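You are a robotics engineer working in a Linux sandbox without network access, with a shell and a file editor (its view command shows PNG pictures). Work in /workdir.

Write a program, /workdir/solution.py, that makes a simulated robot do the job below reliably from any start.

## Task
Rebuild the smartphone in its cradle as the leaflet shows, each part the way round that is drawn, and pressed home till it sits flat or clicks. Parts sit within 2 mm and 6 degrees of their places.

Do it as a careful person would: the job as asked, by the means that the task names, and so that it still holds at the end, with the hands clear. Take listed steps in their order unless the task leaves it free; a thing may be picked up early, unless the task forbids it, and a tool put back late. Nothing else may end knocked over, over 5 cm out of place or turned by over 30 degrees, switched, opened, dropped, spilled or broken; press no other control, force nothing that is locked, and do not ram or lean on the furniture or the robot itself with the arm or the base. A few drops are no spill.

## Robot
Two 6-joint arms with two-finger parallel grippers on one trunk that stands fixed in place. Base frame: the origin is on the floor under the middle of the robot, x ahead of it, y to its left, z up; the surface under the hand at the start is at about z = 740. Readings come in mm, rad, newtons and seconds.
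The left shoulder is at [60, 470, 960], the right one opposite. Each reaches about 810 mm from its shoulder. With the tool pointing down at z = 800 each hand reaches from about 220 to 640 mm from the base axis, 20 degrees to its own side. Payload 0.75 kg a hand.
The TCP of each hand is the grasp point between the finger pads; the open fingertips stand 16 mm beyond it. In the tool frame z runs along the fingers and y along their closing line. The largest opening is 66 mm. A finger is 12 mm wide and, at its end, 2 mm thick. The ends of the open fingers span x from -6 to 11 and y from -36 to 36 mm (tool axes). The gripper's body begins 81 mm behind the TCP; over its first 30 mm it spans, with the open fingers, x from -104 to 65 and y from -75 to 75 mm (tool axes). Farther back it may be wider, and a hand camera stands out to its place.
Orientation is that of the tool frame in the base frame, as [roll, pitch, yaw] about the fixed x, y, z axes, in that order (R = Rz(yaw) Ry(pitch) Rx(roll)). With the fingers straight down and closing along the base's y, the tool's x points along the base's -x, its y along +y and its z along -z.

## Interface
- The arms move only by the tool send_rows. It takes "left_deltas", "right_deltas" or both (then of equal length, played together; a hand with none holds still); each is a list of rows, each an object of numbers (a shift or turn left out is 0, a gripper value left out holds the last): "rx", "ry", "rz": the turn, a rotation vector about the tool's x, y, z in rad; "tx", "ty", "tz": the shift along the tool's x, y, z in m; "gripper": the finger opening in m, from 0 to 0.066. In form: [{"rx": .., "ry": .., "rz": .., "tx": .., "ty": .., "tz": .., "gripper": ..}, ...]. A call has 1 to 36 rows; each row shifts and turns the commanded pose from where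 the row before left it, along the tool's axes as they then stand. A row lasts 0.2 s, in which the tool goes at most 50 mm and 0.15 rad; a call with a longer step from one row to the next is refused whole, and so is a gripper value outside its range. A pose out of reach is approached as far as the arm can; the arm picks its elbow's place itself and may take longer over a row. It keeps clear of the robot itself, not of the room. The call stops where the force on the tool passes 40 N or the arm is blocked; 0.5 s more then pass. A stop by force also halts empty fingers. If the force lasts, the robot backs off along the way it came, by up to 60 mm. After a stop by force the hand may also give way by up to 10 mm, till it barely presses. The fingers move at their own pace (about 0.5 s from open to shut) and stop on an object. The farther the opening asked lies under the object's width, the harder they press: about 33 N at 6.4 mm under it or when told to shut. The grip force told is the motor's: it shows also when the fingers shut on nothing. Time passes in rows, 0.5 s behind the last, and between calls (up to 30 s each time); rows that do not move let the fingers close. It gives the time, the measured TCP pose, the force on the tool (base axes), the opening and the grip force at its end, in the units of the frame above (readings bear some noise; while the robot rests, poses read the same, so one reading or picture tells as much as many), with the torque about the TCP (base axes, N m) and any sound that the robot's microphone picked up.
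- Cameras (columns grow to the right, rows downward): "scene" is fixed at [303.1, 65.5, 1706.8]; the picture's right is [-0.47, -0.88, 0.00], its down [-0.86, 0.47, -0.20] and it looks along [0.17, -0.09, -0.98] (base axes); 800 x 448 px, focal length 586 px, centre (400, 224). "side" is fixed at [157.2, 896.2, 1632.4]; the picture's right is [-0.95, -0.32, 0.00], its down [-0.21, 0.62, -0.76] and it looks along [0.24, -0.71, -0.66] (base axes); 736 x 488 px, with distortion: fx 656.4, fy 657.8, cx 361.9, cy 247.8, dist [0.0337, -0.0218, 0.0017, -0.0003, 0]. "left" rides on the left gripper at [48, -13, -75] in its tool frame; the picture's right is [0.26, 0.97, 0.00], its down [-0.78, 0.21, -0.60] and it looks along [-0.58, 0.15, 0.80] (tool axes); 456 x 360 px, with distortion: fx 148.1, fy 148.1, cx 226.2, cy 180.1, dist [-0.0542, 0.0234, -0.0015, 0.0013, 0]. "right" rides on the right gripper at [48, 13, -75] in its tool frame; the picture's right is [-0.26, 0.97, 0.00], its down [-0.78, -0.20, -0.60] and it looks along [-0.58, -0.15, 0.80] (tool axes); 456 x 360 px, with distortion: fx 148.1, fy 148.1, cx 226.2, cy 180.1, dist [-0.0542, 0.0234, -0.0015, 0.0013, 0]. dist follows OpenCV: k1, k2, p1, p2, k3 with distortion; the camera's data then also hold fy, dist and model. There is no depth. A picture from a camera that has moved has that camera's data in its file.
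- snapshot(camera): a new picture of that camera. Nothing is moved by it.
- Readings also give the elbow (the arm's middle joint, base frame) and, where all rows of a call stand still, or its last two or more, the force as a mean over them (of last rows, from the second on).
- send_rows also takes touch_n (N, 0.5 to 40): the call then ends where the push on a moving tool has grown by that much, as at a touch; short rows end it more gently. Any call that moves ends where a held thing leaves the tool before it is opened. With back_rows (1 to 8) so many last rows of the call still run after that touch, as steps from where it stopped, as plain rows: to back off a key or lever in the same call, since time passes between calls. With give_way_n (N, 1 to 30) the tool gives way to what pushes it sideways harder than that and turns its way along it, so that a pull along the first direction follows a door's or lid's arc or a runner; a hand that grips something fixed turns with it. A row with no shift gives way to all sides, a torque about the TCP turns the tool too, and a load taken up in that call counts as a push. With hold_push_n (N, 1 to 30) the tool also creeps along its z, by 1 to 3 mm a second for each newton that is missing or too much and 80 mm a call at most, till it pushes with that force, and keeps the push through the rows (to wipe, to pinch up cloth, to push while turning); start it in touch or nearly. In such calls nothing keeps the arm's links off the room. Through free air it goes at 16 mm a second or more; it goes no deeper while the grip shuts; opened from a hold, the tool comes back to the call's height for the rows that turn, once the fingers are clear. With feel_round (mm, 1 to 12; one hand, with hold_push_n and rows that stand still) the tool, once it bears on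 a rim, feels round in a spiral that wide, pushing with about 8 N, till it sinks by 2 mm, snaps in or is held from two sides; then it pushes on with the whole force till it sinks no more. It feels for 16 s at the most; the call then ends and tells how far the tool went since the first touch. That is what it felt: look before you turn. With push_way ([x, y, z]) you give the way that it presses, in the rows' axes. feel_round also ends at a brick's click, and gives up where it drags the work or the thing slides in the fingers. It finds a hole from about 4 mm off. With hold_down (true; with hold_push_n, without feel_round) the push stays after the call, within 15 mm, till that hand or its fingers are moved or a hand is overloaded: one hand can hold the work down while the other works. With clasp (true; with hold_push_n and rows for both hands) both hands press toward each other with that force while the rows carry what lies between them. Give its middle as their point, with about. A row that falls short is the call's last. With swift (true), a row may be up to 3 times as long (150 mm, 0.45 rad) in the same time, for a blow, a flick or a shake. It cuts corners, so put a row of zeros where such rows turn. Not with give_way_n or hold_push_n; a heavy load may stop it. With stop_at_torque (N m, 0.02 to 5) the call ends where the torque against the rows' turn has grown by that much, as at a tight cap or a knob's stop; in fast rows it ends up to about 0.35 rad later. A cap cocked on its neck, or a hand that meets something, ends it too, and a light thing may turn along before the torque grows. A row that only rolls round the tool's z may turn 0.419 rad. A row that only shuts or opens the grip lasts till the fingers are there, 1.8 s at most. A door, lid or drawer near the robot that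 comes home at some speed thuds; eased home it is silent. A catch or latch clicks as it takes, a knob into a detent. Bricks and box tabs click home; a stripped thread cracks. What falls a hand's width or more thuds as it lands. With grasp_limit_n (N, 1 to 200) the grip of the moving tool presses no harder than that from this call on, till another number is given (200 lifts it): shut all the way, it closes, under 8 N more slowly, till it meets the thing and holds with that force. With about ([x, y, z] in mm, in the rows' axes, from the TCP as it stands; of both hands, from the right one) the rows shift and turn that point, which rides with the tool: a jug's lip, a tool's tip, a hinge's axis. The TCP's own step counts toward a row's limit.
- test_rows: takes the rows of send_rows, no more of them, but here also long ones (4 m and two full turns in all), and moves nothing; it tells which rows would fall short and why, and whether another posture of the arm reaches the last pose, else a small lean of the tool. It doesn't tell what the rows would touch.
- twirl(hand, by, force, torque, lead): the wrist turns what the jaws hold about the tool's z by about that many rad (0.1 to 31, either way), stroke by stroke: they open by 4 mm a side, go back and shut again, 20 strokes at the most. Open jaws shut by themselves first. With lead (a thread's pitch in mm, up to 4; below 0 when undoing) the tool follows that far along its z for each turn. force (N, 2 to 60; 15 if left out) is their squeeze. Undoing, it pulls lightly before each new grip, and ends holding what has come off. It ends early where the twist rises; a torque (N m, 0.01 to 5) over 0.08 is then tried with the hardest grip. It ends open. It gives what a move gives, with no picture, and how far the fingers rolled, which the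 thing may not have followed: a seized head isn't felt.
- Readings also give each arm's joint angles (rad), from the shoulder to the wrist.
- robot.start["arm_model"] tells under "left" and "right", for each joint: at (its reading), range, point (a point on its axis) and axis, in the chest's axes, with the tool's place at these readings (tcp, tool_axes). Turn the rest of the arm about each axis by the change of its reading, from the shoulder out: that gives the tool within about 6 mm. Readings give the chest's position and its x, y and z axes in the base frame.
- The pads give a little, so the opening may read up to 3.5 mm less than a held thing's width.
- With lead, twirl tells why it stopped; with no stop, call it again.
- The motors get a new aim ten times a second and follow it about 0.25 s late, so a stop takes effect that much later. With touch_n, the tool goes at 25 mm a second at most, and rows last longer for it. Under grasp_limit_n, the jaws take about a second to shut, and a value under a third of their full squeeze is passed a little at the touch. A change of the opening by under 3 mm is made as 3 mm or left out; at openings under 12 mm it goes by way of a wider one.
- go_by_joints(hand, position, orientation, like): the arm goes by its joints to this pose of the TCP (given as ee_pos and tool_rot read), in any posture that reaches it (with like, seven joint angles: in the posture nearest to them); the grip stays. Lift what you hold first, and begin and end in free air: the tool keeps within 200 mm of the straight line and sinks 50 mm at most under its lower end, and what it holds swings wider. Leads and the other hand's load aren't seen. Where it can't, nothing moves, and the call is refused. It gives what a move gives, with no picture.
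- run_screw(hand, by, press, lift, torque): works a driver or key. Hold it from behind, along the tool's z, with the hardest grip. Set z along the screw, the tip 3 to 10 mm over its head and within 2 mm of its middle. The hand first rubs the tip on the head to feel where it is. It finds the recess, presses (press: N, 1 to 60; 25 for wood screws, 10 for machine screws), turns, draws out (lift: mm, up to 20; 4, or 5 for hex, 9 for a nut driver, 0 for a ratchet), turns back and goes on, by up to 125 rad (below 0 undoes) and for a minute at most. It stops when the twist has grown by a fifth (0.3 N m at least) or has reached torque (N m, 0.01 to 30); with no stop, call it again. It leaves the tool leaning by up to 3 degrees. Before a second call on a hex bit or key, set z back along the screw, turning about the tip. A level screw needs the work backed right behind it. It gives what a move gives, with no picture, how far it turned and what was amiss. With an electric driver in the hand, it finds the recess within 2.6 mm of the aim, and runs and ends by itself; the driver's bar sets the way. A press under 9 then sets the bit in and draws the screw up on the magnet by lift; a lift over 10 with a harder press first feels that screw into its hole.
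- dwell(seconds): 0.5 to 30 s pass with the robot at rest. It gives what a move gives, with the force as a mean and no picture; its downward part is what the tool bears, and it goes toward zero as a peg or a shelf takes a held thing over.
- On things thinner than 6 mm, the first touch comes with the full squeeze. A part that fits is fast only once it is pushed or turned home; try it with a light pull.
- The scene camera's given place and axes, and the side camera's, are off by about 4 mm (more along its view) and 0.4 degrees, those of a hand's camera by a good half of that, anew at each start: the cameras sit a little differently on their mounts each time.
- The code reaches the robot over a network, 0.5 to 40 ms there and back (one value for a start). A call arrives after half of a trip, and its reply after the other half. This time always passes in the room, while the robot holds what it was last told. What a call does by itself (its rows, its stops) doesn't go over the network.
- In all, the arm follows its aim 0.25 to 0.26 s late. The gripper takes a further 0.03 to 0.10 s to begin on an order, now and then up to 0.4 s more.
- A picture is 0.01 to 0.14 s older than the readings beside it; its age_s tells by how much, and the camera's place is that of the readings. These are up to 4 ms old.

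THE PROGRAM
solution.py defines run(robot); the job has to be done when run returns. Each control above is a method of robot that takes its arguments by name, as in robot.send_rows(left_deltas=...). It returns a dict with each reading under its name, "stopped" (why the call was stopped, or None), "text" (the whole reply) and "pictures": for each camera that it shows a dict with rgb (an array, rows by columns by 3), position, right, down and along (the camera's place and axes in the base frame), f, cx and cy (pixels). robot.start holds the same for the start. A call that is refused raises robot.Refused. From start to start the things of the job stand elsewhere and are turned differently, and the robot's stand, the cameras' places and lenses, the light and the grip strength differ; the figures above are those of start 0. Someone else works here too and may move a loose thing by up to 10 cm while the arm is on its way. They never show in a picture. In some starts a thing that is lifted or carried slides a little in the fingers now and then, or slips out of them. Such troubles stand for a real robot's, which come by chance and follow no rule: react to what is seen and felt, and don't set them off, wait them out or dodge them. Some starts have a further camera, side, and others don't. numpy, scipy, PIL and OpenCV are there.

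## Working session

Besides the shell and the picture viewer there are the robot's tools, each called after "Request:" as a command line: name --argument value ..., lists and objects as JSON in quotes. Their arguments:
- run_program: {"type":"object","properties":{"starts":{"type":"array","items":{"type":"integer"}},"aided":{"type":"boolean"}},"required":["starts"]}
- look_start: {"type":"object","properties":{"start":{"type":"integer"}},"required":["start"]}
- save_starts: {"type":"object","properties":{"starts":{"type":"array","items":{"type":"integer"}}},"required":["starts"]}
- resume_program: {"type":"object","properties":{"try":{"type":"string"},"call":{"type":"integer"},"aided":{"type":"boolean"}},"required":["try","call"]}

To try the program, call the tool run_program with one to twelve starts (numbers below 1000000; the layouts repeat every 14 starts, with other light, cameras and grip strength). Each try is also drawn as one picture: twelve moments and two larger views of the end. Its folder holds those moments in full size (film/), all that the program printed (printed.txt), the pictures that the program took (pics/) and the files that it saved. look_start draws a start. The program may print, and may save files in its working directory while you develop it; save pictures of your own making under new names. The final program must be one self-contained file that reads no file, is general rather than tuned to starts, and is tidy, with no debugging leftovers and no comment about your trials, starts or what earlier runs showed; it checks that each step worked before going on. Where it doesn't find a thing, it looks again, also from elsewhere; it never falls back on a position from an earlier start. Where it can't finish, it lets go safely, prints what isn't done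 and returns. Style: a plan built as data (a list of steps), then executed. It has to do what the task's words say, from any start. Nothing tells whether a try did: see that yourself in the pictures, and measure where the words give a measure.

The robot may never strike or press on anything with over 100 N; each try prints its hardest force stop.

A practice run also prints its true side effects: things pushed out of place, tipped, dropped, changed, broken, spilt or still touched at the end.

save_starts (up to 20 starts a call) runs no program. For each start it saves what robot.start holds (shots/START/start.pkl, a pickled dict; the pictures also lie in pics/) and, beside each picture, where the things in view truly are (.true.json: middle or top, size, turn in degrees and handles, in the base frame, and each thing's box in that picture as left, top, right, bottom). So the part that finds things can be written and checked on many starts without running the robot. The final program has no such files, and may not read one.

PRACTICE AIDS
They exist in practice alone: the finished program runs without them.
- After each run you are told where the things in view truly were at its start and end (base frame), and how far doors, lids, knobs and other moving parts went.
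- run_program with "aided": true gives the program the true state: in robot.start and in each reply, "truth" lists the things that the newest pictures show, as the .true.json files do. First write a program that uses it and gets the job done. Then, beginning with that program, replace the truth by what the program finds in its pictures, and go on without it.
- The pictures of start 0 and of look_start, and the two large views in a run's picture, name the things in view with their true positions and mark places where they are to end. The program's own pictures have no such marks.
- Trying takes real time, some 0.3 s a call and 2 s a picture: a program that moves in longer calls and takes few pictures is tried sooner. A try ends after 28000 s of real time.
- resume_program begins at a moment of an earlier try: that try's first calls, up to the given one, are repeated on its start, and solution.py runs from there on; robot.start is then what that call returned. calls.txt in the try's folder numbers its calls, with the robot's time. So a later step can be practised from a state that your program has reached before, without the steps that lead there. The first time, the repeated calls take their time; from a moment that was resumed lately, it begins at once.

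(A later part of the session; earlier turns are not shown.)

Request:
run_program --starts '[18,23,20,21,24,25]' --aided true

```text
start 18: the program ran to its end; ended at 681 s after 466 calls; force stops 0; side effects: none; picture: runs/037_start18/film.png
truly, at the start (base frame, mm): screen frame middle [570.0, 149.0, 756.0], turned -84.0 degrees; earpiece middle [553.0, -305.0, 755.0], turned -104.0 degrees; loudspeaker middle [530.0, -171.0, 756.0], turned -104.0 degrees; vibration unit middle [500.0, -292.0, 756.0], turned -104.0 degrees; main board middle [434.0, 136.0, 755.0], turned -84.0 degrees; flat battery pack middle [425.0, 226.0, 756.0], turned -84.0 degrees; main camera middle [583.0, -185.0, 756.0], turned -104.0 degrees; wide camera middle [568.0, -245.0, 756.0], turned -104.0 degrees; charging socket block middle [515.0, -232.0, 756.0], turned -104.0 degrees; chip shield middle [470.0, -184.0, 754.0], turned -104.0 degrees; card reader middle [453.0, -252.0, 754.0], turned -104.0 degrees; board cover middle [417.0, -161.0, 754.0], turned -104.0 degrees; speaker cover middle [395.0, -248.0, 754.0], turned -104.0 degrees; back cover middle [534.0, 320.0, 748.0], turned 64.0 degrees; module mat middle [486.0, -224.0, 746.0], turned -104.0 degrees; wide parts mat middle [514.0, 189.0, 746.0], turned -84.0 degrees
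truly, at the end (base frame, mm): screen frame middle [540.0, -5.0, 761.0], turned -90.0 degrees; earpiece middle [595.0, -23.0, 764.0], turned -90.0 degrees; loudspeaker middle [488.0, 11.0, 765.0], turned -90.0 degrees; vibration unit middle [488.0, -26.0, 765.0], turned -90.0 degrees; main board middle [570.0, -5.0, 765.0], turned -88.0 degrees; flat battery pack middle [425.0, 226.0, 756.0], turned -84.0 degrees; main camera middle [594.0, 15.0, 766.0], turned -92.0 degrees; wide camera middle [595.0, -2.0, 765.0], turned -89.0 degrees; charging socket block middle [488.0, -10.0, 765.0], turned -92.0 degrees; chip shield middle [470.0, -184.0, 754.0], turned -104.0 degrees; card reader middle [571.0, -19.0, 766.0], turned -91.0 degrees; board cover middle [417.0, -161.0, 754.0], turned -104.0 degrees; speaker cover middle [395.0, -248.0, 754.0], turned -104.0 degrees; back cover middle [534.0, 320.0, 748.0], turned 64.0 degrees; module mat middle [486.0, -224.0, 746.0], turned -104.0 degrees; leaflet middle [772.0, -34.0, 873.0], turned -89.0 degrees
Traceback (most recent call last):
  File "solution.py", line 1546, in run
    try: experiment(job)
         ~~~~~~~~~~^^^^^
  File "solution.py", line 1535, in experiment
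    action(job, *names)
    ~~~~~~^^^^^^^^^^^^^
  File "solution.py", line 1434, in confirm
    self.fit(name)
    ~~~~~~~~^^^^^^
  File "solution.py", line 1423, in fit
    elif self.carry(name):
         ~~~~~~~~~~^^^^^^
  File "solution.py", line 1356, in carry
    leg = self.next_leg(name)
  File "solution.py", line 1195, in next_leg
    raise Unfinished(f'the {name} is out of reach')
<run_path>.Unfinished: the main board is out of reach

END calls 466 pictures 111 cpu 47

start 23: the program ran to its end; ended at 1090 s after 727 calls; force stops 0; side effects: none; picture: runs/037_start23/film.png
truly, at the start (base frame, mm): screen frame middle [531.0, 227.0, 756.0], turned -88.0 degrees; earpiece middle [579.0, -154.0, 755.0], turned -87.0 degrees; loudspeaker middle [518.0, -33.0, 756.0], turned -87.0 degrees; vibration unit middle [524.0, -157.0, 756.0], turned -87.0 degrees; main board middle [394.0, 222.0, 755.0], turned -88.0 degrees; flat battery pack middle [391.0, 312.0, 756.0], turned -88.0 degrees; main camera middle [573.0, -30.0, 756.0], turned -87.0 degrees; wide camera middle [576.0, -92.0, 756.0], turned -87.0 degrees; charging socket block middle [521.0, -95.0, 756.0], turned -87.0 degrees; chip shield middle [464.0, -63.0, 754.0], turned -87.0 degrees; card reader middle [468.0, -133.0, 754.0], turned -87.0 degrees; board cover middle [407.0, -56.0, 754.0], turned -87.0 degrees; speaker cover middle [412.0, -146.0, 754.0], turned -87.0 degrees; back cover middle [514.0, 391.0, 749.0], turned -15.0 degrees; module mat middle [491.0, -96.0, 746.0], turned -87.0 degrees; wide plug middle [354.0, -408.0, 744.0], turned -90.0 degrees
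truly, at the end (base frame, mm): screen frame middle [540.0, 95.0, 761.0], turned -90.0 degrees; earpiece middle [596.0, 77.0, 764.0], turned -90.0 degrees; loudspeaker middle [489.0, 110.0, 765.0], turned -90.0 degrees; vibration unit middle [488.0, 74.0, 765.0], turned -90.0 degrees; main board middle [572.0, 95.0, 764.0], turned -90.0 degrees; flat battery pack middle [529.0, 95.0, 765.0], turned -90.0 degrees; main camera middle [594.0, 114.0, 766.0], turned -89.0 degrees; wide camera middle [595.0, 98.0, 765.0], turned -90.0 degrees; charging socket block middle [489.0, 89.0, 765.0], turned -91.0 degrees; chip shield middle [572.0, 106.0, 766.0], turned -87.0 degrees; card reader middle [572.0, 81.0, 766.0], turned -91.0 degrees; board cover middle [572.0, 95.0, 768.0], turned -91.0 degrees; speaker cover middle [489.0, 95.0, 768.0], turned -90.0 degrees; back cover middle [540.0, 95.0, 766.0], turned -90.0 degrees; wide plug middle [354.0, -408.0, 744.0], turned -90.0 degrees; wide parts mat middle [477.0, 270.0, 746.0], turned -88.0 degrees
FINISHED
END calls 727 pictures 180 cpu 79

start 20: the program ran to its end; ended at 1360 s after 900 calls; force stops 0; side effects: none; picture: runs/037_start20/film.png
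truly, at the start (base frame, mm): screen frame middle [540.0, 188.0, 756.0], turned -101.0 degrees; earpiece middle [575.0, -265.0, 755.0], turned -100.0 degrees; loudspeaker middle [542.0, -133.0, 756.0], turned -100.0 degrees; vibration unit middle [521.0, -256.0, 756.0], turned -100.0 degrees; main board middle [405.0, 215.0, 755.0], turned -101.0 degrees; flat battery pack middle [423.0, 303.0, 756.0], turned -101.0 degrees; main camera middle [596.0, -143.0, 756.0], turned -100.0 degrees; wide camera middle [585.0, -204.0, 756.0], turned -100.0 degrees; charging socket block middle [531.0, -195.0, 756.0], turned -100.0 degrees; chip shield middle [483.0, -151.0, 754.0], turned -100.0 degrees; card reader middle [471.0, -220.0, 754.0], turned -100.0 degrees; board cover middle [428.0, -131.0, 754.0], turned -100.0 degrees; speaker cover middle [413.0, -220.0, 754.0], turned -100.0 degrees; back cover middle [523.0, 305.0, 750.0], turned -15.0 degrees; module mat middle [502.0, -189.0, 746.0], turned -100.0 degrees; wide parts mat middle [497.0, 242.0, 746.0], turned -101.0 degrees
truly, at the end (base frame, mm): screen frame middle [540.0, 45.0, 761.0], turned -90.0 degrees; earpiece middle [596.0, 28.0, 764.0], turned -90.0 degrees; loudspeaker middle [488.0, 61.0, 765.0], turned -90.0 degrees; vibration unit middle [488.0, 24.0, 765.0], turned -90.0 degrees; main board middle [570.0, 45.0, 765.0], turned -90.0 degrees; flat battery pack middle [528.0, 45.0, 765.0], turned -90.0 degrees; main camera middle [594.0, 65.0, 766.0], turned -89.0 degrees; wide camera middle [595.0, 48.0, 765.0], turned -88.0 degrees; charging socket block middle [488.0, 40.0, 766.0], turned -62.0 degrees; chip shield middle [570.0, 56.0, 767.0], turned -89.0 degrees; card reader middle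 [570.0, 31.0, 767.0], turned -89.0 degrees; board cover middle [572.0, 45.0, 770.0], turned -90.0 degrees; speaker cover middle [488.0, 46.0, 770.0], turned -89.0 degrees; back cover middle [540.0, 45.0, 768.0], turned -90.0 degrees; wide plug middle [355.0, -458.0, 744.0], turned -90.0 degrees; wide parts mat middle [497.0, 242.0, 746.0], turned -101.0 degrees
FINISHED
END calls 900 pictures 197 cpu 88

start 21: the program ran to its end; ended at 1530 s after 1023 calls; force stops 0; side effects: none; picture: runs/037_start21/film.png
truly, at the start (base frame, mm): screen frame middle [565.0, 200.0, 756.0], turned -94.0 degrees; earpiece middle [579.0, -274.0, 755.0], turned -95.0 degrees; loudspeaker middle [535.0, -146.0, 756.0], turned -95.0 degrees; vibration unit middle [524.0, -270.0, 756.0], turned -95.0 degrees; main board middle [429.0, 211.0, 755.0], turned -94.0 degrees; flat battery pack middle [436.0, 300.0, 756.0], turned -94.0 degrees; main camera middle [590.0, -151.0, 756.0], turned -95.0 degrees; wide camera middle [584.0, -213.0, 756.0], turned -95.0 degrees; charging socket block middle [529.0, -208.0, 756.0], turned -95.0 degrees; chip shield middle [478.0, -168.0, 754.0], turned -95.0 degrees; card reader middle [472.0, -238.0, 754.0], turned -95.0 degrees; board cover middle [422.0, -153.0, 754.0], turned -95.0 degrees; speaker cover middle [414.0, -243.0, 754.0], turned -95.0 degrees; back cover middle [496.0, 121.0, 750.0], turned -102.0 degrees; module mat middle [500.0, -205.0, 746.0], turned -95.0 degrees; wide plug middle [354.0, -458.0, 744.0], turned -90.0 degrees
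truly, at the end (base frame, mm): screen frame middle [540.0, 45.0, 761.0], turned -90.0 degrees; earpiece middle [596.0, 27.0, 764.0], turned -90.0 degrees; loudspeaker middle [488.0, 61.0, 765.0], turned -90.0 degrees; vibration unit middle [488.0, 24.0, 765.0], turned -90.0 degrees; main board middle [572.0, 45.0, 764.0], turned -90.0 degrees; flat battery pack middle [529.0, 45.0, 765.0], turned -90.0 degrees; main camera middle [594.0, 64.0, 766.0], turned -90.0 degrees; wide camera middle [595.0, 48.0, 765.0], turned -91.0 degrees; charging socket block middle [488.0, 39.0, 766.0], turned -88.0 degrees; chip shield middle [572.0, 56.0, 767.0], turned -30.0 degrees; card reader middle [572.0, 31.0, 766.0], turned -87.0 degrees; board cover middle [572.0, 44.0, 770.0], turned -90.0 degrees; speaker cover middle [489.0, 45.0, 770.0], turned -88.0 degrees; back cover middle [540.0, 44.0, 768.0], turned -90.0 degrees; wide plug middle [354.0, -458.0, 744.0], turned -90.0 degrees; wide parts mat middle [517.0, 249.0, 746.0], turned -94.0 degrees
FINISHED
END calls 1023 pictures 221 cpu 97

start 24: the program ran to its end; ended at 1418 s after 964 calls; force stops 0; side effects: none; picture: runs/037_start24/film.png
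truly, at the start (base frame, mm): screen frame middle [549.0, 208.0, 756.0], turned -69.0 degrees; earpiece middle [535.0, -189.0, 755.0], turned -98.0 degrees; loudspeaker middle [499.0, -58.0, 756.0], turned -98.0 degrees; vibration unit middle [481.0, -181.0, 756.0], turned -98.0 degrees; main board middle [421.0, 159.0, 755.0], turned -69.0 degrees; flat battery pack middle [390.0, 244.0, 756.0], turned -69.0 degrees; main camera middle [553.0, -66.0, 756.0], turned -98.0 degrees; wide camera middle [544.0, -127.0, 756.0], turned -98.0 degrees; charging socket block middle [490.0, -120.0, 756.0], turned -98.0 degrees; chip shield middle [440.0, -77.0, 754.0], turned -98.0 degrees; card reader middle [430.0, -146.0, 754.0], turned -98.0 degrees; board cover middle [386.0, -59.0, 754.0], turned -98.0 degrees; speaker cover middle [373.0, -148.0, 754.0], turned -98.0 degrees; back cover middle [519.0, 349.0, 750.0], turned -104.0 degrees; module mat middle [460.0, -115.0, 746.0], turned -98.0 degrees; wide parts mat middle [485.0, 232.0, 746.0], turned -69.0 degrees
truly, at the end (base frame, mm): screen frame middle [540.0, 45.0, 761.0], turned -90.0 degrees; earpiece middle [596.0, 28.0, 764.0], turned -90.0 degrees; loudspeaker middle [488.0, 61.0, 765.0], turned -90.0 degrees; main board middle [572.0, 45.0, 764.0], turned -90.0 degrees; flat battery pack middle [530.0, 45.0, 766.0], turned -89.0 degrees; main camera middle [594.0, 65.0, 766.0], turned -91.0 degrees; wide camera middle [595.0, 48.0, 765.0], turned -91.0 degrees; charging socket block middle [488.0, 40.0, 765.0], turned -90.0 degrees; chip shield middle [572.0, 57.0, 766.0], turned -91.0 degrees; board cover middle [572.0, 45.0, 768.0], turned -89.0 degrees; speaker cover middle [488.0, 45.0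, 768.0], turned -90.0 degrees; back cover middle [540.0, 45.0, 768.0], turned 90.0 degrees; wide parts mat middle [485.0, 232.0, 746.0], turned -69.0 degrees; wide plug middle [355.0, -458.0, 744.0], turned -90.0 degrees; module mat middle [460.0, -115.0, 746.0], turned -98.0 degrees; charging lead middle [266.0, -511.0, 742.0]
Traceback (most recent call last):
  File "solution.py", line 1546, in run
    try: experiment(job)
         ~~~~~~~~~~^^^^^
  File "solution.py", line 1535, in experiment
    action(job, *names)
    ~~~~~~^^^^^^^^^^^^^
  File "solution.py", line 1428, in fit
    raise Unfinished(f'the {name} could not be fitted')
<run_path>.Unfinished: the back cover could not be fitted

END calls 964 pictures 226 cpu 106

start 25: the program ran to its end; ended at 1106 s after 720 calls; force stops 0; side effects: none; picture: runs/037_start25/film.png
truly, at the start (base frame, mm): screen frame middle [532.0, 211.0, 756.0], turned -79.0 degrees; earpiece middle [618.0, -236.0, 755.0], turned -80.0 degrees; loudspeaker middle [542.0, -124.0, 756.0], turned -80.0 degrees; vibration unit middle [564.0, -246.0, 756.0], turned -80.0 degrees; main board middle [398.0, 186.0, 755.0], turned -79.0 degrees; flat battery pack middle [381.0, 274.0, 756.0], turned -79.0 degrees; main camera middle [596.0, -114.0, 756.0], turned -80.0 degrees; wide camera middle [607.0, -175.0, 756.0], turned -80.0 degrees; charging socket block middle [553.0, -185.0, 756.0], turned -80.0 degrees; chip shield middle [493.0, -161.0, 754.0], turned -80.0 degrees; card reader middle [505.0, -229.0, 754.0], turned -80.0 degrees; board cover middle [435.0, -161.0, 754.0], turned -80.0 degrees; speaker cover middle [451.0, -249.0, 754.0], turned -80.0 degrees; back cover middle [471.0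, 386.0, 748.0], turned 11.0 degrees; module mat middle [523.0, -191.0, 746.0], turned -80.0 degrees; wide parts mat middle [473.0, 246.0, 746.0], turned -79.0 degrees
truly, at the end (base frame, mm): screen frame middle [540.0, 45.0, 761.0], turned -90.0 degrees; earpiece middle [596.0, 27.0, 764.0], turned -90.0 degrees; loudspeaker middle [489.0, 61.0, 765.0], turned -90.0 degrees; vibration unit middle [489.0, 24.0, 765.0], turned -90.0 degrees; main board middle [572.0, 45.0, 764.0], turned -90.0 degrees; flat battery pack middle [529.0, 45.0, 765.0], turned -90.0 degrees; main camera middle [594.0, 65.0, 766.0], turned -90.0 degrees; wide camera middle [595.0, 48.0, 765.0], turned -90.0 degrees; charging socket block middle [488.0, 39.0, 765.0], turned -89.0 degrees; chip shield middle [572.0, 57.0, 766.0], turned -90.0 degrees; card reader middle [572.0, 31.0, 766.0], turned -92.0 degrees; board cover middle [572.0, 45.0, 768.0], turned -89.0 degrees; speaker cover middle [488.0, 45.0, 768.0], turned -89.0 degrees; back cover middle [540.0, 45.0, 766.0], turned -90.0 degrees; wide plug middle [355.0, -458.0, 744.0], turned -90.0 degrees; wide parts mat middle [473.0, 246.0, 746.0], turned -79.0 degrees
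FINISHED
END calls 720 pictures 170 cpu 74
```

```bash
cd /workdir && python3 tmp/sum.py 037_start18 037_start23 037_start20 037_start21 037_start24 037_start25 | cut -c1-220 | head -200
```

```text
== 037_start18
screen fr: l0/36t4 H1/0.0 (0.2,0.2) @37
earpiece: r0/28t10 D0.4 (0.1,0.3) @71
wide came: r0/36t16 H0/0.0 (1.9,1.7)[y3 t4] P17- (0.3,1.6) P17- (0.4,1.6) P12+ (0.5,0.4) @142
main came: r0/28> l0/36t10 H6/0.0 (0.4,1.0) P12+ (0.5,0.1) @206
vibration: r0/28t0 D1.0 D-6.5 D1.2 SHIFT l0/28t0 D0.8 (0.0,-0.1) @304
loudspeak: r0/28t0 D0.6 (0.4,0.0) @337
charging : r0/28t0 H0/0.0 (0.5,1.5) P12+ (0.2,0.6) @376
main boar: l0/36t10 D-1.2 (0.4,0.5) @419
card read: r0/36t2 H2/0.0 (0.7,1.6)[y-1 t2] P7+ (0.5,0.3) @460
  ? mai (2.1,2.0) END calls 466 pictures 111 cpu 47
== 037_start23
screen fr: l0/28t0 H2/0.0 (0.3,0.1) @37
earpiece: r0/28> l0/28t0 D0.3 (0.1,-0.1) @91
wide came: r0/28> l0/28t0 H0/0.0 (0.1,1.1) P7+ (0.1,0.2) @149
main came: r0/36> l0/28t0 H0/0.0 (0.1,1.1) P12+ (0.1,0.0) @209
vibration: r90/36t0 D0.4 (0.3,0.1) @250
loudspeak: r0/28> l0/28t0 D-0.8 (0.1,0.3) @306
charging : r0/28> l0/28t0 H0/0.0 (0.6,1.4) P12+ (0.5,0.5) @362
main boar: l0/28t0 D0.5 (0.4,0.4) @398
card read: r0/28> l0/28t0 found l-91/27t0 H3/0.0 (0.4,1.7) P7+ (0.4,0.5) @461
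chip shie: l-90/36t0 H2/0.0 (0.9,1.9)[y-1 t5] P17+ (0.6,0.4) @510
  ? mai (5.2,1.9) l0/28t0 D0.4 mai (0.3,0.1) @546
battery: l0/28t0 D0.2 (0.2,0.8) @575
speaker c: r0/28> l0/28t0 H0/0.0 (1.0,1.4) P12+ (0.6,0.1) @639
board cov: l0/36t0 H0/0.0 (0.6,1.2) P17+ (0.4,0.1) @679
back cove: l0/28t0 H1/0.0 (0.8,0.5) P22+ (0.7,-0.8) @726
 FINISHED END calls 727 pictures 180 cpu 79
== 037_start20
screen fr: l0/28t0 H2/0.0 (0.1,0.1) @37
earpiece: r0/28> l0/28t0 D0.2 (0.1,0.1) @94
wide came: r0/28> l0/36t0 H1/0.0 (0.5,1.2) P12+ (0.1,0.4) @161
main came: r0/28> l0/36t0 H4/0.0 (0.1,1.0) P12+ (0.2,-0.1) @225
vibration: r0/28t0 D0.9 D1.0 D0.2 (1.3,1.4)[y-5 t11] l0/28t0 D-0.3 (0.5,0.1) @324
loudspeak: r90/36t0 D-2.5 D0.2 (0.5,0.3) @374
charging : r90/36t0 H0/0.0 (0.4,1.4) P17+ (0.5,0.5) @425
main boar: l0/28t0 D-0.5 (0.4,0.3) @466
card read: r0/28> l0/36t0 H2/0.0 (0.5,1.4) P7+ (0.3,0.3) @528
chip shie: r0/28> l0/28t0 H3/0.0 (0.2,1.2)[y-1 t3] P12+ (0.2,0.2) @599
  ? mai (2.2,2.0) l0/28t0 D-2.1 D-0.9 mai (0.3,0.3) @653
battery: l-90/28t0 D-0.3 <heard: pop']> (0.6,0.5) @685
speaker c: r0/36t4 H2/0.0 (0.4,2.0) P22+ (0.3,0.1) @738
board cov: r0/28> l0/36t0 H2/0.0 (0.7,1.5)[y0 t1] <heard: pop']> P22+ (0.6,1.4) @802
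back cove: l0/28t0 <heard: pop']> H9/0.0 (0.4,0.3) P32- (1.4,0.3) P32- (0.8,0.3) P32- (0.9,0.1) @899
 FINISHED END calls 900 pictures 197 cpu 88
== 037_start21
screen fr: l0/28t0 H2/0.0 (0.4,0.3) @38
earpiece: r0/28> l0/28t0 D0.9 D1.1 D-9.9 SHIFT l0/28t0 D0.5 (0.4,0.4) @154
wide came: r0/28> l0/36t0 H2/0.0 (0.3,1.2) P17+ (0.5,0.3) @224
main came: r0/28> l0/36t0 H7/0.0 (0.4,0.8) P17- (0.3,1.1) P12+ (0.3,0.0) @306
  ? ear (2.1,1.2) l1/48> l-90/36t0 D1.0 SHIFT l0/28t0 D-0.2 ear (0.3,0.3) @403
vibration: r0/28t0 D0.6 (0.2,0.0) @438
loudspeak: r90/36t0 D0.2 (0.3,0.3) @473
charging : r90/36t0 H6/0.0 (0.6,1.3) P17- (1.0,1.5) P17+ (0.6,0.4) @536
main boar: l0/28t0 D-0.6 (0.4,0.1) @574
card read: r0/28> l0/36t0 H3/0.0 (1.0,2.5)[y2 t3] P7+ (0.7,0.3) @636
chip shie: r0/28> l0/28t0 H1/0.0 (0.4,1.3) P12+ (0.2,0.0) @704
battery: l-90/28t0 D-0.2 <heard: pop, pop']> (0.3,0.3) @745
speaker c: r0/36t4 H1/0.0 (0.4,1.9) P27+ (1.1,0.7) @797
board cov: r0/28> l0/36t0 H0/0.0 (0.7,1.0) <heard: pop']> P17+ (0.4,0.8) @858
back cove: l0/28t0 <heard: pop']> H2/0.0 (0.4,0.5) P32- (0.8,0.3) P32- (0.7,0.3) P32- (1.2,0.2) l0/28t0 H4/0.0 (0.2,0.3) P32- (0.8,0.2) <heard: pop']> P27+ (0.8,0.2) @1022
 FINISHED END calls 1023 pictures 221 cpu 97
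== 037_start24
screen fr: l0/28t0 H0/0.0 (0.4,0.2) @36
earpiece: r0/28> l0/28t0 D-0.3 (0.4,0.2) @83
wide came: r0/28> l0/36t0 H5/0.0 (0.2,1.1) P17+ (0.3,0.1) @145
main came: r0/28> l0/36t0 H1/0.0 (0.5,1.0) P12+ (0.2,-0.1) @201
vibration: r0/28t0 D0.7 (0.3,-0.4) @240
loudspeak: r90/36t0 D0.5 (0.2,0.3) @276
charging : r90/36t0 H0/0.0 (0.3,1.8) P17+ (0.2,0.6) @317
main boar: l0/28t0 D-0.1 (0.1,0.4) @355
card read: r0/28> l0/36t0 H0/0.0 (0.6,1.4) P7+ (0.5,0.5) @410
chip shie: l-90/36t0 H1/0.0 (0.5,1.5) P12+ (0.3,-0.0) @460
battery: l0/28t0 D-0.3 (0.2,0.8) @498
speaker c: r0/36t4 H1/0.0 (2.3,0.9) l0/28t0 H2/0.0 (0.8,0.5)s2 P17+ (0.6,-0.4) @569
board cov: l0/36t0 H3/0.0 (0.5,1.3) P17+ (0.4,0.1) @614
back cove: l0/28t0 H2/0.0 (0.7,1.6)[y180 t0] P32- (1.0,1.4) P32- (0.8,1.3) P32- (0.8,1.4) l0/28t0 H4/0.0 (1.6,1.6)[y180 t0] P32- (2.2,1.7) l0/28t0 H4/0.0 (0.9,0.6)[y180 t0] P32- (1.7,2.5) P32- (1.4,0.9) P32- (1.0,2.2) l0
== 037_start25
screen fr: l0/28t0 H0/0.0 (0.4,0.1) @41
earpiece: r0/28> l0/28t0 D-0.2 (0.4,0.3) @90
wide came: r0/28> l0/36t0 H1/0.0 (0.3,1.1) P17+ (0.3,0.2) @147
main came: r0/28> l0/36t0 H2/0.0 (0.4,1.0) P17- (0.4,0.9) P17+ (0.2,-0.0) @221
vibration: r0/28t0 D0.7 (0.1,0.1) @262
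loudspeak: r90/36t0 D0.3 (0.1,0.2) @299
charging : r90/36t0 H1/0.0 (0.1,1.6) P17+ (0.2,0.6) @348
main boar: l0/28t0 D0.3 (0.4,-0.0) @387
card read: r0/28> l0/36t0 H4/0.0 (0.6,1.4) P7+ (0.5,0.5) @447
chip shie: r0/28> l0/28t0 H3/0.0 (0.7,1.2) P7+ (0.1,0.0) @516
battery: l0/28t0 D-0.2 (0.3,0.5) @553
speaker c: r0/36t4 H0/0.0 (0.3,0.8)s2 P17+ (0.9,-0.3) @604
board cov: r0/28> l0/36t0 H10/0.0 (0.5,1.1) P17+ (0.9,0.5) @673
back cove: l0/28t0 H0/0.0 (0.9,0.3) P22+ (0.4,-0.7) @719
 FINISHED END calls 720 pictures 170 cpu 74
```

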